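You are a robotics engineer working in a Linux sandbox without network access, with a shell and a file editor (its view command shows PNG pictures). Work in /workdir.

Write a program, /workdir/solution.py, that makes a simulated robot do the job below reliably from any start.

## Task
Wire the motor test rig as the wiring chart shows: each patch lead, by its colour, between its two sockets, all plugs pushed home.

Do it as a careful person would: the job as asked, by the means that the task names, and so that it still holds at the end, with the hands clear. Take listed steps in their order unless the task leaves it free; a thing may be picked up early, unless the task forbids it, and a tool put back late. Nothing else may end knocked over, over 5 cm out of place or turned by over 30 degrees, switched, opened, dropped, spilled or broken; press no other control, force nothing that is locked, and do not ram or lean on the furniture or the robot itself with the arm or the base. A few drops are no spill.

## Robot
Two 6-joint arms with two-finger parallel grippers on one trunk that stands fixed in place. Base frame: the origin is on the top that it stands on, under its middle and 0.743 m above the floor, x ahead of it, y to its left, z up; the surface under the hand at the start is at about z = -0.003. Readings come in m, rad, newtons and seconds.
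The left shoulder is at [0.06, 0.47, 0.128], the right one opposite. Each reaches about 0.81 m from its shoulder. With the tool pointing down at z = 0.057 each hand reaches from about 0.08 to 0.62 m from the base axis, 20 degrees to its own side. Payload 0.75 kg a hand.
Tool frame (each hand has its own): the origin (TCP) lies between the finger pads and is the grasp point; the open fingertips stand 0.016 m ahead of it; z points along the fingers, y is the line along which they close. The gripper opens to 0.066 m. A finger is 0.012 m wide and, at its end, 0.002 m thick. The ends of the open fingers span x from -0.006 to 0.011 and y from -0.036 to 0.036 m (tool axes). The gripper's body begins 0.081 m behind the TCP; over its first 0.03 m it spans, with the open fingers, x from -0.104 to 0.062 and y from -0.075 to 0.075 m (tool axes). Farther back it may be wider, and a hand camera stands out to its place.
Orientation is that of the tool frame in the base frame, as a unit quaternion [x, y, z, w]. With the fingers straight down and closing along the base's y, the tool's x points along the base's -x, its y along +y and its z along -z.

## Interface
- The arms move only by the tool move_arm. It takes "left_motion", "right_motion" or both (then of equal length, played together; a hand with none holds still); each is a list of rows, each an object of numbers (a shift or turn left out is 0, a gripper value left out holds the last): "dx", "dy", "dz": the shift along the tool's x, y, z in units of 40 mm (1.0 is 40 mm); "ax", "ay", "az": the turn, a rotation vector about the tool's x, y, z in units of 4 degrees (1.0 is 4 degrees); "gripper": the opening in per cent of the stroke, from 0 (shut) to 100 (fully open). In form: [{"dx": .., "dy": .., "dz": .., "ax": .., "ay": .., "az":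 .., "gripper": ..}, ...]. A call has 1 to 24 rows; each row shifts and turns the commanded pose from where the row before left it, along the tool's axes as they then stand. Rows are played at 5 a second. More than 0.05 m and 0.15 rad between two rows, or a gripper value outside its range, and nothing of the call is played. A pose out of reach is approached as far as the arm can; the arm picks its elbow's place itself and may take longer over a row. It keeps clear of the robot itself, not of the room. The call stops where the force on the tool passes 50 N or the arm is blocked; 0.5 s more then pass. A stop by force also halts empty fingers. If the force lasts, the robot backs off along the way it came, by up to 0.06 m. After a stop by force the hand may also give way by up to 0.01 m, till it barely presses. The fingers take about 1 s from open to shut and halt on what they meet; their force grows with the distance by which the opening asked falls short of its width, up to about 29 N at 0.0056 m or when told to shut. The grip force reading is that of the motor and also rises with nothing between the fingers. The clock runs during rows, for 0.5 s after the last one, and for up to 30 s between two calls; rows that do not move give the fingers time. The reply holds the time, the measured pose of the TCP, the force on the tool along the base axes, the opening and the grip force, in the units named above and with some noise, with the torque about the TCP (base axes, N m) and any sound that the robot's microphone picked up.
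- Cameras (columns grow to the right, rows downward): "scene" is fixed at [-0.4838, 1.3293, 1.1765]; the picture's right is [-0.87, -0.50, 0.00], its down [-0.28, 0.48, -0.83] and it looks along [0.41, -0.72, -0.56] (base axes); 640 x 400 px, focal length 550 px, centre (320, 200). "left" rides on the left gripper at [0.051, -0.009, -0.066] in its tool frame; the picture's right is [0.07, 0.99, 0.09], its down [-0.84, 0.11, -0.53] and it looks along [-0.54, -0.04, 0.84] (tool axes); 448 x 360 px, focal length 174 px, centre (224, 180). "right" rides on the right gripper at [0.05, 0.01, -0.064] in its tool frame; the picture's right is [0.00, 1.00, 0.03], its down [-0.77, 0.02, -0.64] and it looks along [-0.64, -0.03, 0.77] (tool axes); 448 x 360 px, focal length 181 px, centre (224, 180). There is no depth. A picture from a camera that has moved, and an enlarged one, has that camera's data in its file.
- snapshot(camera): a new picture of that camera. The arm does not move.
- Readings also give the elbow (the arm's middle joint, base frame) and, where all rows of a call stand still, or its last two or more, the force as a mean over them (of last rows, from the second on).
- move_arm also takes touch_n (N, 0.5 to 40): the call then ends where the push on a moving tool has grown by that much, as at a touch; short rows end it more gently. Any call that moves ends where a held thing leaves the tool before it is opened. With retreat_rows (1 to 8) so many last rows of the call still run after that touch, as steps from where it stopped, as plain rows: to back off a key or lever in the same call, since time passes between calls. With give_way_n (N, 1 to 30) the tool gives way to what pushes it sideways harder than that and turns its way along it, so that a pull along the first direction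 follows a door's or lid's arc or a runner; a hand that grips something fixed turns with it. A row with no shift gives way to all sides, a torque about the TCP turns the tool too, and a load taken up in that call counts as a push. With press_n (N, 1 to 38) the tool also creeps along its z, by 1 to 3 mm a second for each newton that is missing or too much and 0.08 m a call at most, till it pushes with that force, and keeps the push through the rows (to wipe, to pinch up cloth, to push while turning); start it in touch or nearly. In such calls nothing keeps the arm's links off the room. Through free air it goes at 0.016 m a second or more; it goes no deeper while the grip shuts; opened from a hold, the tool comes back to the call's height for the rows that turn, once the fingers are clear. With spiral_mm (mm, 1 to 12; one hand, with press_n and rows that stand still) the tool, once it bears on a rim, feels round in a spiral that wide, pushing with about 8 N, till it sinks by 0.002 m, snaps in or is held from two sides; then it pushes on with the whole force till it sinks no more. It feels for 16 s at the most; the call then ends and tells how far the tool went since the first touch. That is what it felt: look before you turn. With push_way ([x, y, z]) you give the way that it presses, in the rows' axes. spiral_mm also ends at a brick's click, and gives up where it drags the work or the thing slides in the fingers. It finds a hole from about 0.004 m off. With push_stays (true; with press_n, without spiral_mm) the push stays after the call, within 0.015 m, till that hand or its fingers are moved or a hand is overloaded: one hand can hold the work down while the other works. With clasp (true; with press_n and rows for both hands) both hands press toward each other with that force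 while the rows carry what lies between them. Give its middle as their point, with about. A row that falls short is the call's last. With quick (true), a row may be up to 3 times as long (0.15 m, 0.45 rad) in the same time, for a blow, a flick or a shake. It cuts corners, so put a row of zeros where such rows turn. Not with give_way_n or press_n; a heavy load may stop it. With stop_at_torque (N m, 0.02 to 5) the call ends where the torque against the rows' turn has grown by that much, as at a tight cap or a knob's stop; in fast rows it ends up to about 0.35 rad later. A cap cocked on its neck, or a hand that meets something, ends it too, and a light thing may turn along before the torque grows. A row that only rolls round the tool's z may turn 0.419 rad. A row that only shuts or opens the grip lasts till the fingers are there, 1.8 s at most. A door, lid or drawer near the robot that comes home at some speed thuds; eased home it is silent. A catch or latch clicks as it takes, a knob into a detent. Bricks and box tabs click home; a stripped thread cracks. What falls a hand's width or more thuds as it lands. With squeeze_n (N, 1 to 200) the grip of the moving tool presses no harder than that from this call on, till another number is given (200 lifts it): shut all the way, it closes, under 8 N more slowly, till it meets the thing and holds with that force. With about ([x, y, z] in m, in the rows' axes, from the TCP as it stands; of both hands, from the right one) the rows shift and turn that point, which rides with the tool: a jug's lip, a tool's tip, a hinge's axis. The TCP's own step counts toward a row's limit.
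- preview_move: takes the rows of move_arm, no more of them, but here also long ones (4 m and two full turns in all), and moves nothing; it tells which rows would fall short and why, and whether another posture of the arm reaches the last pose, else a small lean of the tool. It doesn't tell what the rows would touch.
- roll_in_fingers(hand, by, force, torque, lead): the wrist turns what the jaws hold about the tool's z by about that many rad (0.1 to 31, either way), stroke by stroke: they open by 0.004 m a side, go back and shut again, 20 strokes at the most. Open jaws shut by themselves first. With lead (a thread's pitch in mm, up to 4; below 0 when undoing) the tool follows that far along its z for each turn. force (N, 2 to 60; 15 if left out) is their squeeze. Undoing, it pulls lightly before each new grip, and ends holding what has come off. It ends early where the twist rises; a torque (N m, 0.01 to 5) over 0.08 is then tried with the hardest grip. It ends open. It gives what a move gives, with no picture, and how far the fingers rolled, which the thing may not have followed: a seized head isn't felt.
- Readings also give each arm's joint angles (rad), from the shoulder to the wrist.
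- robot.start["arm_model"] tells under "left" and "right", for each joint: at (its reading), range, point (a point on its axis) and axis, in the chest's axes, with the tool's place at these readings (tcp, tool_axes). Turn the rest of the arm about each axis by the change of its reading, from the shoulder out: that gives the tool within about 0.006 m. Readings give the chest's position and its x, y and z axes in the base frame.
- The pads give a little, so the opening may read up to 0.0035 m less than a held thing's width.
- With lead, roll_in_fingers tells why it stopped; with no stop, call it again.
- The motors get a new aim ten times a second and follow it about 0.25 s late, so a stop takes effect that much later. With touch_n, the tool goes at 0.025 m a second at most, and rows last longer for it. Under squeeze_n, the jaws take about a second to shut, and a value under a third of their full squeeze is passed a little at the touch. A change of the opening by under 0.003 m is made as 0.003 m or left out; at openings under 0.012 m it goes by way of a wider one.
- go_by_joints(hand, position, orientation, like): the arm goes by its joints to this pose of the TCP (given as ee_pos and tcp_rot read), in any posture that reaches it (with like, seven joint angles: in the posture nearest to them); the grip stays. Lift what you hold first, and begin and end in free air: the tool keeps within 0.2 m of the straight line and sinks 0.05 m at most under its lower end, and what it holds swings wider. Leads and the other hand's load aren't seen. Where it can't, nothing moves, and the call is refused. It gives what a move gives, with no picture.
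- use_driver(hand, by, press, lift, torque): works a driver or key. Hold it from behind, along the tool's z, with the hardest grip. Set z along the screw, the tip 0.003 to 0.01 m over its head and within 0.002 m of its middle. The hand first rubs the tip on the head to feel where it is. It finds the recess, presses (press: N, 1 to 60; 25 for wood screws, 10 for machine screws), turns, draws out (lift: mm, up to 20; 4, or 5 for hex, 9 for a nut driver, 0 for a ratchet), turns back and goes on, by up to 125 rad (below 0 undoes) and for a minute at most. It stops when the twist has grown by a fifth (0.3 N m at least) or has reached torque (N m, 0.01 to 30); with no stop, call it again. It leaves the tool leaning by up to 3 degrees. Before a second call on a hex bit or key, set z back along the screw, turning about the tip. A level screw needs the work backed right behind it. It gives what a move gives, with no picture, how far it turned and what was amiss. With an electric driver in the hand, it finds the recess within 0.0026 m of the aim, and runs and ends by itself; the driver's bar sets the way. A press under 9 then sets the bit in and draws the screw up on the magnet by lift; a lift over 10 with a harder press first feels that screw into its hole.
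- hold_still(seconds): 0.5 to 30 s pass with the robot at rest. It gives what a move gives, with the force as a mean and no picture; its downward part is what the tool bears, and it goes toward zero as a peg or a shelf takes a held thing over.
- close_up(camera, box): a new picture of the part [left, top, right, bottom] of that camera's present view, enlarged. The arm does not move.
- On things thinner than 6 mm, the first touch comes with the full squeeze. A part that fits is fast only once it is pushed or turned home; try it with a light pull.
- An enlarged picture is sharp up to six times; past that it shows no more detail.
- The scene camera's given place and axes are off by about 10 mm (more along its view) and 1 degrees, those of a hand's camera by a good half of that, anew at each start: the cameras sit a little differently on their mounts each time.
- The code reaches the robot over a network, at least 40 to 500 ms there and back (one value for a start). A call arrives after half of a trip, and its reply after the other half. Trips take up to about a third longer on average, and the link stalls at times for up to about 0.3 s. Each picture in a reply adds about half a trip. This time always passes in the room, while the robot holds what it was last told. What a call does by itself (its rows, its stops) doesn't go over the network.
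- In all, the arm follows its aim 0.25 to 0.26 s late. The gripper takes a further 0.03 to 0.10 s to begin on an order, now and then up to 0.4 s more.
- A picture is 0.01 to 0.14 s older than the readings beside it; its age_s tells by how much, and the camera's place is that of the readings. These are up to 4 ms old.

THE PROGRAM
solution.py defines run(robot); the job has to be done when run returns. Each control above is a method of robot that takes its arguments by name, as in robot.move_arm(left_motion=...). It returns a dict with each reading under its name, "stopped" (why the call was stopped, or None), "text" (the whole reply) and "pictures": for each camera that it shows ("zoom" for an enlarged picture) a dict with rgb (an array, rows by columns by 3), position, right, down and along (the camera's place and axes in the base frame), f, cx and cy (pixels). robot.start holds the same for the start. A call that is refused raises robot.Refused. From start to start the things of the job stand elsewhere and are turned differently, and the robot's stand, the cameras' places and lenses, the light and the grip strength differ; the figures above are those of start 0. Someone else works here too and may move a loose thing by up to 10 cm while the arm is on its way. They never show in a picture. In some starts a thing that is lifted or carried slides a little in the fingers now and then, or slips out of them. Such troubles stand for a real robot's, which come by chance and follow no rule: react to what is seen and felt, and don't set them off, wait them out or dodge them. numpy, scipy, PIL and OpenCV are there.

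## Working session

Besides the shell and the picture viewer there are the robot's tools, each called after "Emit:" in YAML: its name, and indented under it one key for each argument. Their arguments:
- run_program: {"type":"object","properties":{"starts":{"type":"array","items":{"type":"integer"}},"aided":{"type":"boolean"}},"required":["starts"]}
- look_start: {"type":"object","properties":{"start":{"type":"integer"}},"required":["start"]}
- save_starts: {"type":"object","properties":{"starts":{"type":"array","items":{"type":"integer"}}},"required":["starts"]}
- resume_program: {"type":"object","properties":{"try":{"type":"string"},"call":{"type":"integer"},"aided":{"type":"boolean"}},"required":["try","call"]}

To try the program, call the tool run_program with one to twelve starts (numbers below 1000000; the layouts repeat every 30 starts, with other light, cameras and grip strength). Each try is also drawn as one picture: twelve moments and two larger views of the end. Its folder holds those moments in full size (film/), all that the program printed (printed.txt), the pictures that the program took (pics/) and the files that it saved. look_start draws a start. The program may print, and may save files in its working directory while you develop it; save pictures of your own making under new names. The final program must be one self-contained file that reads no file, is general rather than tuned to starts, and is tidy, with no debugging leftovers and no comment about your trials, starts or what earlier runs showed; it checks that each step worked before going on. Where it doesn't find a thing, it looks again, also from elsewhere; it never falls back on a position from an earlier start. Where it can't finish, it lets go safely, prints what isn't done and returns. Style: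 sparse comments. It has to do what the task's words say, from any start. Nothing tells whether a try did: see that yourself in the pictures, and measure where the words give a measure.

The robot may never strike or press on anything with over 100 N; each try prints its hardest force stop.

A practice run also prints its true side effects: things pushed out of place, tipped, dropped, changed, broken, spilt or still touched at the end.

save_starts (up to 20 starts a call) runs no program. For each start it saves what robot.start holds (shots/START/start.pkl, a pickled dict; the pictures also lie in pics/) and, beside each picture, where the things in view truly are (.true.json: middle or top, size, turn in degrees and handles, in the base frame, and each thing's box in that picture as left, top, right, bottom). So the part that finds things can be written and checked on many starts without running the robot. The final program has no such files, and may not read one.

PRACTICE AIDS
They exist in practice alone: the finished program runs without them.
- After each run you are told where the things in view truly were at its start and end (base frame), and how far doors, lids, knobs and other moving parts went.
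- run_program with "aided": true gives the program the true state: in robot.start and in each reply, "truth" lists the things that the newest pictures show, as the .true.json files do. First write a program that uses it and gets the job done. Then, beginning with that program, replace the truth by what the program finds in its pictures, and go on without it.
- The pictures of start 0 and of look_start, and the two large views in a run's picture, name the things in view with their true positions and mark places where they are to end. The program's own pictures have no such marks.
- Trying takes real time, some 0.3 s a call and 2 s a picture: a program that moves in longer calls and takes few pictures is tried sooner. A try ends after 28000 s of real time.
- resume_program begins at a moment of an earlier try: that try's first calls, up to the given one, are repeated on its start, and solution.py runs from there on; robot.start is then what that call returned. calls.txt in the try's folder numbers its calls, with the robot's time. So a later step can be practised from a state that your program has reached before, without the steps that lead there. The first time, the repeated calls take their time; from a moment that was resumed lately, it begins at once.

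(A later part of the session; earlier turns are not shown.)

View /workdir/tmp/a.png

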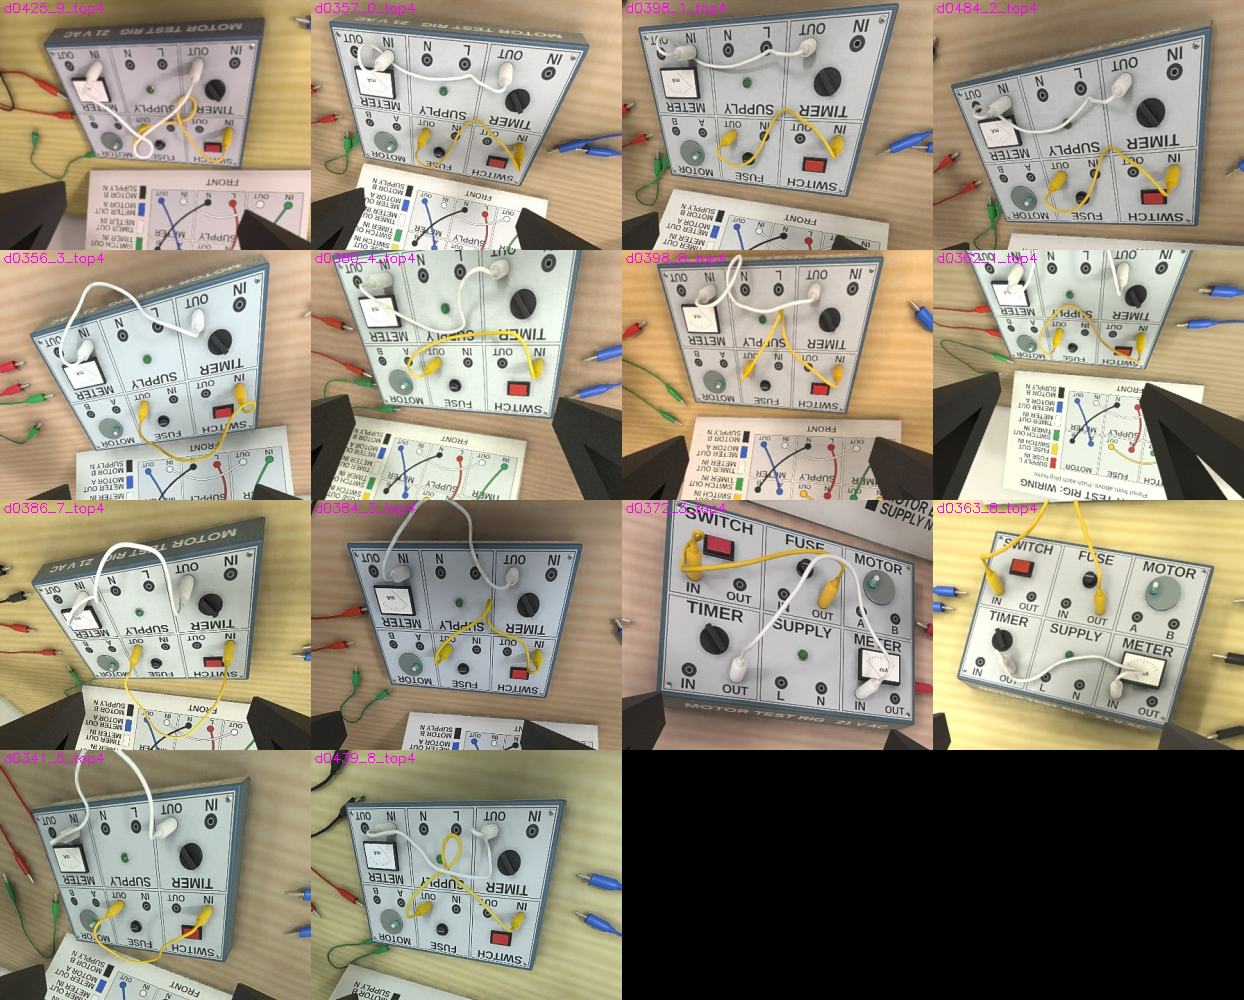

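```bash
cd /workdir && wc -l src/*.py && cat src/e_room.py
```

```text
  142 src/a_base.py
  152 src/b_panel.py
  281 src/c_arm.py
  223 src/d_plug.py
  198 src/e_room.py
  239 src/f_job.py
  511 src/g_job.py
 1746 total


# Balls (x, y, z, radius) that fill the hand, in its tool frame; a finger's y counts from its pad.
FINGER = np.array([[0, 1, 14.5, 1.5], [6.5, 1, 14.5, 1.5], [-2, 2, 6, 3], [7, 2, 6, 3], [-4, 4, -5, 5], [7.5, 4, -5, 5],
                   [-7, 7, -20, 8], [8, 7, -20, 8], [-10, 11, -40, 12], [8, 11, -40, 12], [-2, 17, -65, 26]]) / 1000
BODY = np.array([[53, 0, -69, 22], [0, 50, -100, 31], [0, -50, -100, 31], [0, 0, -112, 40], [-80, 0, -113, 33],
                 [-45, 0, -125, 26], [40, 0, -105, 24], [0, 0, -155, 38], [0, 0, -200, 42]]) / 1000
# The parts of the hand that can catch in a lead's loop.
SNAGS = np.array([[0, 0, 10, 10], [0, 0, -40, 25], [53, 0, -69, 30], [0, 50, -100, 31], [0, -50, -100, 31], [-80, 0, -113, 33]]) / 1000
CHART_LEAN = rot_y(rad(-60))
KNOBS = np.array([[x + 0.007, y, 0.0] for x in (0.0475, -0.0475) for y in (0.09, 0.0, -0.09)])


def barred(spare):
    return np.where(spare < 0, np.inf, 0.0)


def box_distance(X, half):
    over = np.abs(X) - half
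    return norm(np.maximum(over, 0)) + np.minimum(over.max(-1), 0)


def rod_distance(X, a, b):
    a, b = np.asarray(a), np.asarray(b)
    return norm(X - a - times(np.clip(dot(X - a, b - a) / dot(b - a, b - a), 0, 1), b - a))


def arm_balls(arm, q, opening):
    """Centres and radii of the balls that fill the fingers, the hand and the forearm."""
    p, R = arm.pose(q)
    finger = FINGER + [0, opening / 2, 0, 0]
    hand = np.vstack([finger, finger * [1, -1, 1, 1], BODY])
    elbow, fore, _ = links(arm.shoulder, q)
    forearm = elbow[..., None, :] + np.linspace(0, 0.25, 6)[:, None] * fore[..., None, :, 2]
    return np.concatenate([p[..., None, :] + hand[:, :3] @ back(R), forearm], -2), np.r_[hand[:, 3], [0.045] * 6]


def arm_gap(one, other):
    """Room to spare between two sets of balls; the bulkier they are, the more they need."""
    (a, ra), (b, rb) = one, other
    ra, rb = ra + np.minimum(0.45 * ra, 0.013), rb + np.minimum(0.45 * rb, 0.013)
    return (norm(a[..., :, None, :] - b[..., None, :, :]) - ra[:, None] - rb).min((-1, -2))


class Room:
    """What the arms have to keep clear of."""

    def __init__(self, arms, rig):
        self.arms, self.rig = arms, rig
        self.filled, self.chart = set(), None
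        self.rng = np.random.default_rng(0)

    def other(self, arm):
        return self.arms[1 - self.arms.index(arm)]

    def distance(self, X):
        rig = self.rig
        L = rig.local(X)
        p, R, size = self.chart or (rig.world((0.19, 0.065, 0.07)), rig.R @ CHART_LEAN, 1.05)
        parts = [box_distance(L + 0.05 * UP, (0.1, 0.14, 0.05)), box_distance(L[..., None, :] - KNOBS, (0.016, 0.02, 0.014)).min(-1)]
        parts += [rod_distance(L, SOCKETS[k], SOCKETS[k] + UP * TAIL) - BARREL_R for k in self.filled]
        return np.min([np.min(parts, 0) * rig.scale, X[..., 2] - rig.table, self.arms[0].shoulder[1] + 0.1 - np.abs(X[..., 1]),
                       box_distance((X - p) @ R / size - (0.02, -0.065, -0.07), (0.155, 0.21, 0.07)),
                       rod_distance(X, (0, 0, 0), (0, 0, 0.05)) - 0.05, rod_distance(X, (0, 0, 0.05), (-0.15, 0, 0.7)) - 0.03,
                       box_distance(X - (0.4, 0.7, 0), (0.3, 0.39, 0.08)), box_distance(X - (0.72, 0.7, 0), (0.3, 0.3, 0.25))]
                      + [box_distance(X - arm.shoulder, (0.07, 0.07, 0.13)) for arm in self.arms], 0)

    def clearance(self, arm, q, opening, alone=False):
        """Room to spare round an arm in these postures; below zero it is too tight."""
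        balls = centres, radii = arm_balls(arm, q, opening)
        spare = (self.distance(centres) - radii - np.clip(0.4 * (radii - 0.003), 0, 0.012)).min(-1)
        if alone:
            return spare
        other = self.other(arm)
        return np.minimum(spare, arm_gap(balls, arm_balls(other, other.q, other.width)))

    def freedom(self, arm, q, opening):
        """Clearance that also minds the joints' limits, the plug in the hand and its lead."""
        parts = [self.clearance(arm, q, opening), 0.2 * arm.leeway(q) + 0.02]
        if arm.held:
            plug = arm.held.moved(*arm.pose(q))
            parts += [self.distance(plug.at(t)) - r for t, r in ((PIN, PIN_R), (0, BARREL_R), (-TAIL, BARREL_R))]
            if arm.tied:
                parts.append(TETHER * self.rig.scale + 0.02 - norm(plug.at(-TAIL) - arm.far_end))
        return np.array(parts)

    def loops(self, X, radius=0.0):
        """How thickly the loops of the plugged leads may lie round these points."""
        gaps = [np.maximum(norm(X - self.rig.world(SOCKETS[k] + 0.025 * UP)) - radius, 0) for k in self.filled]
        return sum((np.maximum(1 - (gap / 0.095) ** 2, 0) for gap in gaps), np.zeros(X.shape[:-1]))

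    def snags(self, arm, q):
        p, R = arm.pose(q)
        centres = p[..., None, :] + SNAGS[:, :3] @ back(R)
        return centres, self.loops(centres, SNAGS[:, 3])

    def risk(self, arm, path, spare):
        """What speaks against a path: ploughing through loops, grazing things, tugging at the lead, and its length."""
        centres, loops = self.snags(arm, np.vstack([arm.q, path]))
        risk = (loops[1:] * norm(flat(np.diff(centres, axis=0)))).sum() / 0.03 + 20 * np.maximum(0.015 - spare, 0).sum() + 0.01 * len(path)
        if arm.held and arm.far_end is not None:
            spans = norm(arm.held.moved(*arm.pose(path)).at(-TAIL) - arm.far_end)
            risk += 25 * max(spans.max() - max(spans[0], spans[-1], TETHER - 0.04), 0)
        return risk

    def route(self, arm, goal, opening):
        """A free joint path to `goal`, straight or by way of two other poses, whichever is less risky; or None."""
        ends, found = np.array([arm.q, goal]), []
        need = np.minimum(self.freedom(arm, ends, opening).min(1) - 0.004, 0.012)
        p0, p1 = arm.pose(ends)[0]
        for attempt in range(120):
            wide = min(attempt / 40, 1)
            stops = [arm.q, goal]
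            if attempt:
                shift = self.rng.normal(0, 0.01 + 0.04 * wide, 3) + (0, 0.04 * wide * arm.out, 0)
                shift = shift + UP * self.rng.uniform(0, 0.1 + 0.08 * wide, (2, 1))
                shares = np.array([[0], [1]]) + [[1], [-1]] * self.rng.uniform(0, 0.8, (2, 1)) ** 3
                turned = arm.pose(arm.q + shares * (goal - arm.q))[1]
                stops[1:1] = arm.joints(p0 + shares * (p1 - p0) + shift - self.rng.uniform(0, 0.05) * turned[..., 2], turned)
                if (self.freedom(arm, np.array(stops), opening).min(1) < need).any():
                    continue
            path = np.vstack([arm.straight(a, b) for a, b in zip(stops, stops[1:])])
            spare = self.freedom(arm, path, opening)
            if (spare.min(1) >= need).all() and np.abs(np.diff(path, axis=0)).max(initial=0) < 0.5:
                found.append((self.risk(arm, path, spare[0]), attempt, path))
                if min(found)[0] < 0.4 or len(found) == 10:
                    break
        return min(found)[2] if found else None

    def travel(self, arm, goals, cost=0.0, opening=None):
        """Takes the arm to the cheapest of these postures to which there is a way, and tells which."""
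        goals = np.atleast_2d(goals)
        cost = cost + np.zeros(len(goals))
        for k in np.argsort(cost)[:8]:
            path = self.route(arm, goals[k], max(arm.width, opening or 0)) if np.isfinite(cost[k]) else None
            if path is not None:
                arm.follow(path, opening=opening)
                return k
        raise Trouble(f"no free way for the {arm.side} arm")

    def lift_clear(self, arm):
        """Raises the empty hand gently out of the leads; while one of them holds it back, it is tipped this way and that."""
        for side in level(heading(arm.R[:, 0]) + np.array([0.8, -0.8, 0, 1.9, -1.9, np.pi])):
            lifts = times(np.linspace(0, 0.08, 9), UP)
            spare = self.freedom(arm, arm.joints(arm.p + lifts, arm.R), arm.width).min(0)
            top = arm.p + lifts[np.minimum.accumulate(spare) > min(spare[0], 0.004) - 0.002][-1]
            with suppress(Trouble):
                if arm.force[2] > 0:
                    arm.withdraw(0.004 * UP)
                return arm.line(top, step=0.01, touch_n=10)
            with suppress(Trouble):
                arm.withdraw(-0.025 * UP * (arm.p[2] > self.rig.p[2] + 0.07))
                R = swing(arm.R[:, 2], unit(self.rng.normal(0, 0.3, (400, 3)) - side - 0.4 * UP)) @ arm.R
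                q = arm.joints(arm.p + apply(arm.R - R, arm.mount[0]), R)
                self.travel(arm, q, R[..., 2] @ side + 0.1 * norm(q - arm.q) + barred(self.freedom(arm, q, arm.width).min(0) - 0.005))

    def park(self, arm):
        spots = np.array([[x, y * arm.out, z] for z in (0.24, 0.3) for y in (0.26, 0.32) for x in (0.29, 0.33)])
        if norm(arm.p - spots[0]) > 0.02:
            if self.snags(arm, arm.q)[1].any():
                self.lift_clear(arm)
            self.travel(arm, arm.joints(spots, tool_axes(heading(spots - arm.shoulder))), np.arange(len(spots)), STROKE)
            arm.renew_aim()

    def carry(self, arm, place):
        """Takes the point from which the held plug's lead hangs as near to a place as it goes, in the easiest attitude."""
        out = flat(place - arm.shoulder)
        place = place - out + np.clip(norm(out), 0.38, 0.62) * unit(out)
        turn, lean, roll = self.rng.uniform((-0.6, 0, -np.pi), (0.6, 1.6, np.pi), (3000, 3)).T
        R = tool_axes(heading(out) + turn, lean) @ rot_z(roll)
        q = arm.joints(place - apply(R, arm.held.at(-TAIL - 0.05)), R)
        cost = norm(q - arm.q) + barred(arm.leeway(q) - 0.08)
        best = np.argsort(cost)[:200]
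        self.travel(arm, q[best], cost[best] + barred(self.freedom(arm, q[best], arm.width).min(0)))

    def face(self, arm, points, way, near):
        """Takes the camera to where it sees all of `points`, best from the direction `way`."""
        n, mid = 3000, points.mean(0)
        ways, far = unit(unit(way) + self.rng.normal(0, 0.3, (n, 3))), self.rng.uniform(near, 0.42, n)
        eyes = mid + times(far, ways)
        p, R = arm.facing(eyes, mid, self.rng.uniform(-1.8, 1.8, n), rad(self.rng.uniform(7, 17, n)))
        q = arm.joints(p, R)
        rays = (points - eyes[:, None]) @ R
        seen = rays @ arm.mount[1]
        outside = (np.abs(seen[..., :2] / seen[..., 2:]) - arm.lens.size / 2 / arm.lens.f).max((1, 2))
        behind_fingers = (-0.48 - rays[..., 0] / rays[..., 2]).max(1)
        cost = (8 * np.maximum(outside, 0) + 8 * np.maximum(behind_fingers, 0) + norm(ways - unit(way))
                + 3 * far + 0.08 * norm(q - arm.q) + barred(arm.leeway(q) - 0.05))
        best = np.argsort(cost)[:300]
        other = self.other(arm)
        sight, (centres, radii) = mid + times(np.arange(0.03, near, 0.012), ways[best, None]), arm_balls(other, other.q, other.width)
        blocked = np.minimum(self.distance(sight), (norm(sight[..., None, :] - centres) - radii).min(-1)).min(1) < 0.008
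        cost = cost[best] + 2 * blocked + 0.08 * self.loops(sight).sum(1) + self.snags(arm, q[best])[1].sum(-1)
        self.travel(arm, q[best], cost + barred(self.clearance(arm, q[best], STROKE) - 0.012), STROKE)

    def view(self, arm, points, way=UP):
        self.face(arm, points, way, 0.2)
        return arm.look(points)
```

```bash
cd /workdir && cat src/g_job.py
```

```text
# One hand takes a plug across, near its face; the other takes it over from behind and plugs it in.
FRONT_GRIP, REAR_GRIP, NECK_GRIP, REAR_ANGLE = -0.004, -0.0135, -0.035, rad(18)
PLUGGING_REACH = 0.6
FINGERTIPS = np.array([0.0035, 0, 0.016])
PUSH, FIRM_PUSH = np.array([[5, 10, 14, 17, 20, 23, 26, 28, 28], [10, 16, 22, 26, 29, 32, 34, 35, 35]])


def droop(plug, far_end, R):
    """The way that a lead hangs from its plug, in the axes of a hand that holds the plug from behind."""
    return apply(back(R @ rot_y(REAR_ANGLE)), 0.6 * unit(far_end - plug.at(-TAIL)) - UP)


class Job(Bench):
    def __init__(self, robot):
        super().__init__(robot)
        # Sockets whose plug was heard to snap in, was seen flush with the panel, and counts as home.
        self.snapped, self.flush, self.home, self.mended = set(), set(), set(), [0] * len(SOCKETS)

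    def plugger(self, k, giver=None):
        """The arm that is to fill socket k; not `giver`, if that can be."""
        able = [arm for arm in self.arms if arm is not giver and norm(flat(self.socket(k) - arm.shoulder)) < PLUGGING_REACH]
        return min(able or self.arms, key=lambda arm: norm(self.socket(k) - arm.shoulder))

    def pickers(self, k):
        return [arm for arm in self.arms if self.plugger(k, arm) is not arm]

    def free_spot(self, k, wanted, lifted=None):
        """A clear place on the table, a lead's length from socket k, for the plug that is to go into socket `wanted`."""
        spots = self.rng.uniform((0.03, -0.35, self.rig.table), (0.45, 0.28, self.rig.table), (4000, 3))
        span, reach = norm(spots - self.socket(k)), np.min([norm(flat(spots - arm.shoulder)) for arm in self.pickers(wanted)], 0)
        excess = [(span - 0.19) / 0.05, (0.19 - span) / 0.12, (reach - 0.5) / 0.035, (0.16 - norm(spots)) / 0.05, np.abs(spots[:, 1]) / 0.35,
                  (0.11 - self.rig.beside(spots)) / 0.04]
        excess += [(0.38 - norm(flat(spots - arm.shoulder))) / 0.02 for arm in self.arms]
        excess += [(0.07 - rod_distance(spots, plug.at(PIN), plug.at(-0.08))) / 0.04 for plug in self.loose if plug.colour != lifted]
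        return spots[(np.maximum(excess, 0) ** 2).sum(0).argmin()]

    def plan_pick(self, arm, plug, along, slants):
        """Cost and kind of the best grasp at one place of a loose plug."""
        room, n = self.room, 1500
        side, tilt, slant = self.rng.choice((-1, 1), n), self.rng.normal(0, 0.4, n), rad(self.rng.uniform(*slants, n))
        across = times(side, apply(rot(times(tilt, plug.way)), unit(np.cross(UP, plug.way))))
        opening, raised = plug.width(along) + 0.005, max(-plug.way[2], 0)
        depth = np.minimum(0.005 + max((PIN - along) * raised - 0.0045, 0) - opening / 2 * np.abs(across[:, 2]), 0.005)
        p, R = plug.grasp(across, -side * slant, along, depth)
        q = arm.joints(p + 0.003 * UP, R)
        leeway = np.min([arm.leeway(q), arm.leeway(arm.joints(p + 0.05 * UP, R)), arm.leeway(arm.joints(p - 0.035 * R[..., 2], R))], 0)
        spare = room.clearance(arm, q, opening, alone=True)
        crowd = sum(rod_distance(plug.at(along), other.face, other.at(-BARREL)) < 0.018 for other in self.loose if other is not plug)
        cost = (2 * (1 - raised) * np.abs(tilt) + np.abs(slant - rad(100)) + 0.1 * np.abs(q[:, 5]) + 3 * np.maximum(0.2 - leeway, 0) - 0.15 * side
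                + 0.6 * crowd + 0.3 * room.snags(arm, q)[1].sum(-1) + 500 * np.maximum(0.002 - spare, 0) + 60 * raised * np.maximum(0.008 - spare, 0)
                + barred(np.min([leeway, depth, spare + 0.001], 0)))
        k = cost.argmin()
        return cost[k], (across[k], -side[k] * slant[k], along, depth[k])

    def choose(self, plugs, k):
        """The arm, plug and grasp to pick with, and whether the plug can go on to socket k from that grasp."""
        for handy, arms, alongs, slants in ((True, self.pickers(k), [FRONT_GRIP], (72, 125)), (False, self.arms, (-0.022, -0.006, 0.01), (35, 135))):
            options = [(*self.plan_pick(arm, plug, along, slants), arm, plug) for plug in plugs for along in alongs for arm in arms]
            cost, grasp, arm, plug = min(options, key=lambda option: option[0] - 2 * option[3].score + self.rng.uniform(0, 0.3))
            if np.isfinite(cost):
                return arm, plug, grasp, handy
        raise Trouble("the plug lies where it can't be grasped")

    def take_hold(self, arm, plug, along):
        arm.grip(0, squeeze_n=200)
        widths = plug.width(along + np.array([-0.002, 0.004]))
        if not widths.min() - 0.003 < arm.width < widths.max() + 0.0005:
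            raise Trouble(f"the {arm.side} hand missed the plug")
        held = plug.seen_from(arm.p, arm.R)
        arm.held = Plug(plug.colour, held.face * (1, 0, 1), held.way * (1, 0, 1), plug.scale)

    def let_go(self, arm, rise=0.0):
        arm.held, arm.outlet, arm.far_end, arm.tied = None, 0, None, False
        arm.grip(0.024)
        if rise:
            arm.withdraw(rise * UP)
        arm.withdraw(-0.045 * arm.R[:, 2])

    def approach(self, arm, plug, grasp):
        """Takes the open hand close to the plug, corrects the plug's pose from there, and tells whether the grasp still suits it."""
        p, R = plug.grasp(*grasp)
        self.room.park(self.room.other(arm))
        self.room.travel(arm, arm.joints(p - times(np.array([0.07, 0.05, 0.03]), R[:, 2]), R), np.arange(3), 0.03)
        arm.line(p - 0.03 * R[:, 2], R)
        seen = fit_loose(arm.look(plug.surroundings(0.022)), plug)
        floor = self.rig.p[2] if seen.at(PIN)[2] > self.rig.p[2] - 0.003 else self.rig.table
        sunk = floor + BARREL_R * plug.scale - 0.0005 - seen.at(MIDDLE)[2]
        if seen.score < SEEN or sunk > 0.004:
            self.duds.append(plug.at(MIDDLE))
            raise Trouble("the plug isn't where it was")
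        plug.face, plug.way = seen.face + UP * max(sunk, 0), seen.way
        p1, R1 = plug.grasp(*grasp)
        q = arm.joints(p1 + 0.003 * UP, R1)
        return (norm(p1 - p) < 0.012 and norm(rotvec(R.T @ R1)) < 0.25 and arm.leeway(q) > -0.05
                and self.room.clearance(arm, q, plug.width(grasp[2]) + 0.005) > -0.003)

    def pick(self, plugs, k):
        for _ in range(4):
            arm, plug, grasp, handy = self.choose(plugs, k)
            if self.approach(arm, plug, grasp):
                break
            arm.withdraw(-0.04 * arm.R[:, 2])
        else:
            raise Trouble("the plug isn't seen clearly")
        p, R = plug.grasp(*grasp)
        arm.line(p - 0.014 * R[:, 2], R, opening=plug.width(grasp[2]) + 0.006)
        arm.settle(p - 0.014 * R[:, 2], R, within=0.0012, height=0.002, tries=6)
        arm.line(p + 0.001 * UP, R, step=0.004)
        arm.settle(p, R, within=0.0012, tries=5)
        self.take_hold(arm, plug, grasp[2])
        arm.withdraw(0.05 * UP)
        return arm, handy

    def trail(self, arm, k, wanted):
        """Lifts the lead till it hangs free, and lays its other plug down in a clear place, with its tail toward socket k."""
        rig, colour = self.rig, arm.held.colour
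        spot, length = self.free_spot(k, wanted, colour), (LEAD + TAIL + PIN) * rig.scale
        high = UP * (rig.p[2] + length + 0.07)
        self.room.carry(arm, flat(0.8 * arm.p + 0.2 * spot) + high)
        self.room.carry(arm, flat(spot) + high)
        self.loose = [plug for plug in self.loose if plug.colour != colour]
        self.expect(colour, spot)
        self.room.carry(arm, spot + UP * (length - 0.02))
        self.room.carry(arm, spot + UP * (length - 0.12) + 0.04 * unit(flat(self.socket(k) - spot)))
        arm.far_end = spot

    def lay_down(self, arm, spot):
        n = 3000
        turn, lean, roll = self.rng.uniform((-np.pi, 0, -np.pi), (np.pi, 0.7, np.pi), (n, 3)).T
        R = tool_axes(turn, lean) @ rot_z(roll)
        plug, shift = arm.held.moved(0, R), flat(self.rng.normal(0, 0.02, (n, 3)))
        lowest = np.min([plug.at(PIN)[:, 2] - PIN_R, plug.at(-TAIL)[:, 2] - BARREL_R, plug.face[:, 2] - BARREL_R], 0)
        q = arm.joints(spot + shift - flat(plug.face) + times(0.004 - lowest, UP), R)
        cost = 10 * norm(shift) + np.abs(plug.way[:, 2]) + np.abs(R[:, 2, 1]) + 0.1 * norm(q - arm.q) + barred(arm.leeway(q))
        best = np.argsort(cost)[:400]
        q, cost = q[best], cost[best] + 0.5 * self.room.snags(arm, q[best])[1].sum(-1)
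        self.room.travel(arm, q, cost + barred(self.room.freedom(arm, q, 0.024).min(0)))
        self.expect(plug.colour, spot + flat(arm.plug.at(MIDDLE) - spot))
        self.let_go(arm)

    def plan_pass(self, giver, taker, near):
        """Postures of both arms in which the taker reaches the plug from behind, past its lead; with their cost."""
        room, far_end, n = self.room, giver.far_end, 30000
        place = near + self.rng.uniform((-0.12, -0.14, -0.05), (0.12, 0.14, 0.08), (n, 3))
        turn, lean, roll = self.rng.uniform((-1.3, 0.2, -np.pi), (1.3, 1.4, np.pi), (n, 3)).T
        R = tool_axes(heading(place - giver.shoulder) + turn, lean) @ rot_z(roll)
        p = place - apply(R, giver.held.face)
        p2, R2 = giver.held.moved(p, R).grasp(self.rng.normal(size=(n, 3)), REAR_ANGLE, self.rear_grip(giver), 0)
        k = np.flatnonzero((giver.leeway(inverse(giver.shoulder, p, R)) > 0.03) & (taker.leeway(inverse(taker.shoulder, p2, R2)) > 0.03))[:2500]
        plug, p2, R2 = giver.held.moved(p[k], R[k]), p2[k], R2[k]
        q, q2 = giver.joints(p[k], R[k]), taker.joints(p2, R2)
        gap = arm_gap(*[(centres[:, radii > 0.01], radii[radii > 0.01])
                        for centres, radii in (arm_balls(giver, q, 0.024), arm_balls(taker, q2, 0.026))])
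        leeway = np.min([giver.leeway(q), taker.leeway(q2), taker.leeway(taker.joints(p2 - 0.06 * R2[..., 2], R2))], 0)
        spare = np.min([room.clearance(giver, q, 0.024, True), room.clearance(taker, q2, 0.026, True), room.distance(plug.at(PIN)) - 0.01], 0)
        slack = TETHER * plug.scale - norm(plug.at(-TAIL) - far_end)
        hang = np.abs(droop(plug, far_end, R2))
        sight = unit(p2 + apply(R2, taker.mount[0] - 0.03 * UP) - plug.at(MIDDLE))
        cost = (2 * norm(place[k] - near) + np.maximum(-dot(sight, R[k, :, 2]), 0.3)
                - 20 * np.minimum(gap, 0.015) - 2 * np.minimum(leeway, 0.2) - 10 * np.minimum(spare, 0.03)
                + hang[:, 1] - 0.5 * np.minimum(hang[:, 0], 0.6) - 8 * np.minimum(slack, 0.02)
                + 0.4 * (room.snags(giver, q)[1] + room.snags(taker, q2)[1]).sum(-1)
                + 0.05 * (np.abs(q) + np.abs(q2))[:, [3, 5]].sum(1) + barred(np.min([gap, leeway, spare], 0)))
        return q, R2[..., 1], cost + barred(slack * giver.tied)

    def rear_grip(self, giver):
        """Where along the plug the taker's fingertips stay clear of the giver's."""
        edges = np.array([[-0.002, 0, 0.016], [0.0085, 0, 0.016], [-0.006, 0, 0.005], [0.011, 0, 0.005]])
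        along = min(((edges - giver.held.face) @ giver.held.way).min() / giver.held.scale - 0.002, REAR_GRIP)
        if along < -0.021:
            raise Trouble("too little of the plug is free for the other hand")
        return along

    def meet(self, giver, taker, near):
        """Lines the taker's open fingers up behind the plug, and gives the pose in which they grasp it."""
        self.measure(giver, [giver.look(giver.plug.surroundings())])
        postures, across, cost = self.plan_pass(giver, taker, near)
        across = across[self.room.travel(giver, postures, cost)]
        view = giver.look(giver.plug.surroundings())
        self.measure(giver, [view])
        p, R = giver.plug.grasp(across, REAR_ANGLE, REAR_GRIP, 0)
        self.room.travel(taker, taker.joints(p - times(np.array([0.06, 0.045, 0.08, 0.035]), R[:, 2]), R), np.arange(4), 0.034)
        for _ in range(3):
            behind = p - 0.03 * R[:, 2]
            taker.line(behind, R, step=0.012)
            self.measure(giver, [taker.look(giver.plug.surroundings(0.016)), view], 0.002)
            p, R = giver.plug.grasp(across, REAR_ANGLE, self.rear_grip(giver), 0)
            if self.room.clearance(taker, taker.joints(p - 0.01 * R[:, 2], R), 0.026) < -0.015:
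                raise Trouble("the hands are in each other's way")
            if norm(p - 0.03 * R[:, 2] - behind) < 0.009:
                return p, R
        raise Trouble("the plug to be taken over isn't seen clearly")

    def hand_over(self, giver, taker, k):
        near = (self.socket(k) + giver.far_end) * (0.5, 0.25, 0) + UP * (self.rig.p[2] + 0.11)
        for last in (False, False, True):
            try:
                p, R = self.meet(giver, taker, near)
                taker.line(p - 0.003 * R[:, 2], R, step=0.008, opening=0.026)
                taker.settle(p, R, tries=8)
                self.take_hold(taker, giver.plug, REAR_GRIP)
                break
            except Trouble:
                if last or giver.width < 0.008:
                    raise
                self.retire(taker)
        taker.far_end, taker.tied = giver.far_end, giver.tied
        taker.outlet = np.sign(droop(taker.plug, taker.far_end, taker.R)[0])
        self.let_go(giver)
        self.measure(taker, [arm.look(taker.plug.surroundings()) for arm in (taker, giver)])

    def come_over(self, arm, held, face, opening=None):
        """Takes the hand to above where `held` would stand upright with its face at `face`, and gives that pose."""
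        R = rot_z(np.linspace(-np.pi, np.pi, 72)) @ swing(held.way, -UP)
        p = face - apply(R, held.face)
        q = arm.joints(p, R)
        # The lead is to leave the fingers on the side where it lies, or it would pass under the plug.
        lead = unit(unit(flat(arm.far_end - face)) - 0.9 * arm.tied * self.rig.R[:, 0]) if arm.outlet else UP
        cost = (0.15 * np.abs(q[:, 5]) - np.minimum(arm.leeway(q), 0.4) + barred(arm.leeway(arm.joints(p + 0.04 * UP, R)) + 0.1)
                - 100 * np.minimum(self.room.clearance(arm, q, 0.022, alone=True), 0.001) - 0.7 * np.minimum(arm.outlet * R[..., 0] @ lead, 0.5))
        lifts = np.array([[0.08], [0.06], [0.04]])
        above = np.vstack([arm.joints(p + lift * UP, R) for lift in lifts])
        cost = (cost - 5 * lifts).ravel() + barred(self.room.freedom(arm, above, 0.022).min(0))
        k = self.room.travel(arm, above, cost, opening) % len(p)
        return p[k], R[k]

    def hover(self, arm, k):
        """Holds the plug just over socket k, with the other hand's camera on it; gives the hand's axes."""
        other = self.room.other(arm)
        self.room.park(other)
        p, R = self.come_over(arm, arm.held, self.socket(k))
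        if not self.check_rig(arm, k):
            self.room.park(other)
            p, R = self.come_over(arm, arm.held, self.socket(k))
        arm.line(p + UP * (PIN * self.rig.scale + 0.008), R, step=0.012)
        self.watch(other, k)
        return R

    def sight_plug(self, arm, k):
        """Measures the plug over socket k in both hands' pictures, and gives these."""
        other = self.room.other(arm)
        for turn in (0.6, -0.6, None):
            try:
                views = self.socket_views([arm, other], k)
                self.measure(arm, views)
                return views
            except Trouble:
                if turn is None or arm.width < 0.008:
                    raise
                self.watch(other, k, turn)

    def dip(self, arm, R, k, tip):
        """Lowers the pin gently at `tip`, and tells whether it sank into socket k."""
        inward = 0.0006 * unit(flat(arm.shoulder - tip))
        arm.line(arm.p + inward + UP * (tip[2] - 0.005 - arm.plug.at(PIN)[2]), step=0.002)
        if arm.plug.at(PIN)[2] < tip[2] - 0.002:
            return True
        self.rock(arm, R, k, [4], tip)
        return arm.plug.at(PIN)[2] < tip[2] - 0.004

    def sweep(self, arm, p, R, way, length):
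        """Draws the plug from over a cable, then shoves that along `way` with the pin, which at p is on the socket."""
        for sense, far, lift in ((-way, 0.03, 0.003), (way, length, 0.001)):
            steps = times(np.arange(0, far, 0.002), level(heading(sense) + np.linspace(-0.8, 0.8, 5))[:, None])
            spare = self.room.freedom(arm, arm.joints(p + steps.reshape(-1, 3) + 0.006 * UP, R), arm.width).min(0)
            steps = steps[np.minimum.accumulate(spare.reshape(5, -1), 1) > min(spare[0], 0.004) - 0.001]
            arm.settle(p + lift * UP, R, arm.held.at(PIN), 0.002, 0.0007, 4)
            arm.line(p + lift * UP + steps[(steps @ sense).argmax()], R, step=0.004)
            arm.line(p + 0.003 * UP, R, step=0.006)

    def enter(self, arm, k, wary):
        """Sets the pin of the held plug into the mouth of socket k, with no cable left under the plug."""
        R, sweeps = self.hover(arm, k), 0
        self.snapped.discard(k)
        self.flush.discard(k)
        for look in range(12):
            views = self.sight_plug(arm, k)
            if abs(np.arctan2(arm.held.way[0], arm.held.way[2]) - REAR_ANGLE) > rad(20):
                raise Trouble("the plug has turned in the fingers")
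            R, tip = swing(R @ arm.held.way, -UP) @ R, arm.held.at(PIN)
            p, strays = self.socket(k) - R @ tip, flat(self.strays(views, arm.plug, k))
            if sweeps < 4 and (norm(strays) < 0.008).sum() > 12:
                way = np.cross(UP, np.linalg.eigh(np.cov(strays.T))[1][:, 2])
                self.sweep(arm, p, R, way * np.copysign(1, way @ strays.mean(0)), 0.03 + 0.004 * sweeps)
                sweeps += 1
                continue
            if wary and look == 0:
                for way in level(self.rng.uniform(0, 2) + np.array([0, 2.1, 4.2])):
                    self.sweep(arm, p, R, way, 0.03)
            p = p + 0.0003 * max(look - sweeps - 2, 0) * level(2.4 * look)
            arm.settle(p + 0.0025 * UP, R, tip, 0.0007 if look else 0.0015, 0.0015)
            if look:
                if self.dip(arm, R, k, p + R @ tip):
                    return R
                arm.line(p + 0.005 * UP, R, step=0.004)
        raise Trouble("the pin didn't find its socket")

    def rock(self, arm, R, k, forces, mouth):
        """Works the held plug into socket k, or out of it, by growing forces; tells whether it was heard to go."""
        X, tip, heard = self.socket(k), arm.held.at(PIN), []
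        out, t = unit(flat(X - arm.shoulder)), np.arange(1, 9) * np.pi / 4
        sound = "snap" if forces[0] > 0 else "pop"
        for j, force in enumerate(forces):
            rocked = rot((0.012 + 0.002 * j) * (times(np.sin(t), out) + times(np.sin(2 * t), np.cross(UP, out)))) @ R
            q = arm.joints(flat(mouth) + UP * arm.plug.at(PIN) - rocked @ tip + times(0.0015 * np.sin(3 * t), out), rocked)
            arm.play(arm.ahead(q, np.sign(force) * np.eye(6)[1]) - force * arm.levers(tip)[2] / STIFFNESS)
            heard.append(sound in arm.reply["text"])
            height = arm.plug.face[2] - X[2]
            if (any(heard[:-1]) or height < -0.003) if force > 0 else (heard[-1] or height > 0.014):
                break
        arm.play([arm.ahead(arm.joints(flat(mouth) + UP * arm.plug.at(PIN) - R @ tip, R), 0)])
        return any(heard) or sound in arm.reply["text"]

    def push_home(self, arm, R, k, forces):
        other = self.room.other(arm)
        self.room.filled.add(k)
        if self.rock(arm, R, k, forces, arm.plug.at(PIN)):
            self.snapped.add(k)
        self.let_go(arm, 0.02)
        if k in self.snapped and self.is_home(self.upright(self.socket_views([arm, other], k), k)):
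            self.flush.add(k)
            self.home.add(k)
        self.room.park(arm)
        self.check_rig(other, k)

    def plug_in(self, k, mate):
        """One attempt at bringing a plug into socket k; `mate` is the socket of the lead's other end."""
        colour, anchor = self.wiring[k], self.socket(mate) + UP * TAIL if mate in self.room.filled else None
        giver, handy = self.pick(self.find(colour, anchor), k)
        giver.far_end, giver.tied = anchor, anchor is not None
        if not giver.tied:
            self.trail(giver, k, mate if handy else k)
        if not handy:
            return self.lay_down(giver, self.free_spot(mate if giver.tied else k, k))
        taker = self.room.other(giver)
        self.hand_over(giver, taker, k)
        R = self.enter(taker, k, False)
        if taker.tied:
            self.loose = [plug for plug in self.loose if plug.colour != colour]
        self.push_home(taker, R, k, PUSH)

    def regrip(self, k, height, along):
        """Takes hold of the plug that stands in socket k with its face at that height."""
        arm = self.plugger(k, self.right if SOCKETS[k, 1] > 0 else self.left)
        plug = Plug(self.wiring[k], flat(self.socket(k)) + UP * height, -UP, self.rig.scale)
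        self.room.park(self.room.other(arm))
        held = plug.seen_from(*plug.grasp((0, 1, 0), REAR_ANGLE, along, 0))
        p, R = self.come_over(arm, held, plug.face, 0.024)
        arm.line(p + 0.003 * UP, R, step=0.01)
        arm.settle(p, R)
        try:
            self.take_hold(arm, plug, along)
        finally:
            if arm.width < 0.0015:
                self.room.filled.discard(k)
        return arm, R

    def reseat(self, k, height):
        """Takes a plug that stands proud by its neck, and pushes on its shoulder."""
        arm, R = self.regrip(k, height, NECK_GRIP)
        self.watch(self.room.other(arm), k)
        self.push_home(arm, R, k, FIRM_PUSH)

    def hold_down(self, arm, k):
        """Presses the rig down with the shut fingers, at a place from which a pull at socket k doesn't tip it."""
        rig, room, n = self.rig, self.room, 15000
        spots = self.rng.uniform((-0.088, -0.128, 0), (0.088, 0.128, 0), (n, 3))
        turn, lean, roll = self.rng.uniform((-1, 0.2, -np.pi), (1, 0.9, np.pi), (n, 3)).T
        R = tool_axes(heading(rig.world(spots) - arm.shoulder) + turn, lean) @ rot_z(roll)
        p = rig.world(spots) - apply(R, FINGERTIPS)
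        q, before = arm.joints(p + 0.006 * UP, R), arm.joints(p - 0.05 * R[..., 2], R)
        tipping = box_distance(3 * spots - 2 * SOCKETS[k], (0.08, 0.12, 1))
        cost = (10 * np.maximum(tipping, 0) + 0.5 * lean + 0.3 * room.snags(arm, q)[1].sum(-1)
                + barred(np.minimum(arm.leeway(q), arm.leeway(before)) - 0.08) + barred(room.clearance(arm, q, 0) - 0.001))
        j = room.travel(arm, before, cost, 0)
        arm.line(p[j], R[j], step=0.006)
        arm.play(arm.ahead(arm.q, np.eye(6)[1]) - times((7, 14, 21, 28), arm.levers(FINGERTIPS)[2] / STIFFNESS))

    def unplug(self, k, height):
        arm, R = self.regrip(k, height, REAR_GRIP)
        other, seated = self.room.other(arm), arm.p
        self.home.discard(k)
        with suppress(Trouble):
            self.hold_down(other, k)
        popped = self.rock(arm, R, k, -PUSH, arm.plug.at(PIN))
        if popped or arm.p[2] > seated[2] + 0.01:
            arm.line(seated + 0.03 * UP, R, step=0.01)
            popped |= "pop" in arm.reply["text"]
        other.withdraw(-0.06 * other.R[:, 2])
        with suppress(Trouble):
            self.watch(other, k)
            self.sight_plug(arm, k)
            popped |= arm.plug.at(PIN)[2] > self.rig.p[2]
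        if not popped:
            arm.line(seated, R, step=0.004)
            raise Trouble("the plug didn't come out")
        self.room.filled.discard(k)
        return arm

    def replug(self, k, height):
        """Pulls a plug out, sweeps away what may have been under it, and puts it in anew."""
        arm = self.unplug(k, height)
        self.push_home(arm, self.enter(arm, k, True), k, PUSH)

    def fetch_end(self, k, mate):
        """Takes the plug out of socket k for a while, to lay the lead's loose end in a better place."""
        arm = self.unplug(k, self.rig.p[2])
        self.room.park(self.room.other(arm))
        self.trail(arm, k, mate)
        self.push_home(arm, self.enter(arm, k, False), k, PUSH)

    def inspect(self, k):
        plug = self.standing(k, k in self.home)
        self.home.discard(k)
        if self.is_home(plug):
            self.flush.add(k)
        # Only a plain gap counts against a plug that was seen flush, or has snapped in anew and has been pushed again.
        proven = k in self.flush or (k in self.snapped and self.mended[k] >= 3)
        gap = plug is not None and plug.score > PLAIN and plug.face[2] > self.rig.p[2] + PROUD + 0.0004
        if proven and not gap and (plug is not None or self.mended[k] % 2):
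            self.home.add(k)
        return plug

    def mend(self, k):
        plug = self.inspect(k)
        if k not in self.home:
            self.mended[k] += 1
            remedy = self.reseat if self.mended[k] % 2 else self.replug
            remedy(k, plug.face[2] if plug else self.rig.p[2] + 0.002)

    def put_away(self, arm, k, mate):
        if arm.width < 0.0015:
            self.expect(arm.held.colour, flat(arm.p) + UP * self.rig.table)
        elif all(norm(flat(arm.plug.face - self.socket(j))) > 0.008 for j in self.room.filled):
            arm.withdraw(0.03 * UP)
            self.lay_down(arm, self.free_spot(mate if mate in self.room.filled else k, k))

    def retire(self, arm):
        """Opens the hand where it is, and takes it out of the way."""
        with suppress(Trouble):
            if arm.width < 0.04:
                self.let_go(arm)
        try:
            self.room.park(arm)
        except Trouble:
            arm.withdraw(0.06 * UP)
            self.room.park(arm)

    def clear_hands(self, k=None, mate=None):
        for arm in sorted(self.arms, key=lambda arm: arm.held is not None):
            with suppress(Trouble):
                if arm.held and k is not None:
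                    self.put_away(arm, k, mate)
            with suppress(Trouble):
                self.retire(arm)

    def regroup(self, k=None, mate=None):
        self.clear_hands(k, mate)
        with suppress(Trouble):
            self.follow_rig(self.nearest(self.rig.p)[0])

    def order(self):
        """Pairs of sockets; leads along a row come first, then the others from the outside in; a socket near the rig's edge comes first."""
        leads = [[k for k in range(12) if self.wiring[k] == colour] for colour in COLOURS]
        leads.sort(key=lambda lead: (np.ptp(SOCKETS[lead, 0]) > 0, -abs(SOCKETS[lead, 1].sum())))
        inland = np.minimum(SOCKETS[:, 0] + 0.1, 0.14 - np.abs(SOCKETS[:, 1]))
        leads = [sorted(lead, key=lambda k: inland[k] + 0.01 * norm(self.socket(k))) for lead in leads]
        return [pair for a, b in leads for pair in ((a, b), (b, a))]

    def connect(self, k, mate):
        failed, self.duds = 0, []
        for _ in range(9):
            if k in self.home:
                return
            try:
                if k in self.room.filled:
                    self.mend(k)
                elif failed >= 4 and mate in self.home:
                    failed = 0
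                    self.fetch_end(mate, k)
                else:
                    failed += 1
                    self.plug_in(k, mate)
            except Trouble as trouble:
                print(f"{self.wiring[k]} lead: {trouble}")
                self.regroup(k, mate)

    def wire(self):
        for _ in range(3):
            for k, mate in self.order():
                self.connect(k, mate)
            self.regroup()
            for k in sorted(self.room.filled, key=lambda k: SOCKETS[k, 1]):
                with suppress(Trouble):
                    self.inspect(k)
            if len(self.home) == len(SOCKETS):
                return


def run(robot):
    job = Job(robot)
    try:
        job.prepare()
        job.wire()
    except Trouble as trouble:
        print(f"Stopped: {trouble}")
    job.clear_hands()
    unfinished = [colour for colour in COLOURS if sum(job.wiring[k] == colour for k in job.home) < 2]
    print(f"Not done: the {', '.join(unfinished)} lead." if unfinished else "All leads are plugged in as the chart shows.")
```

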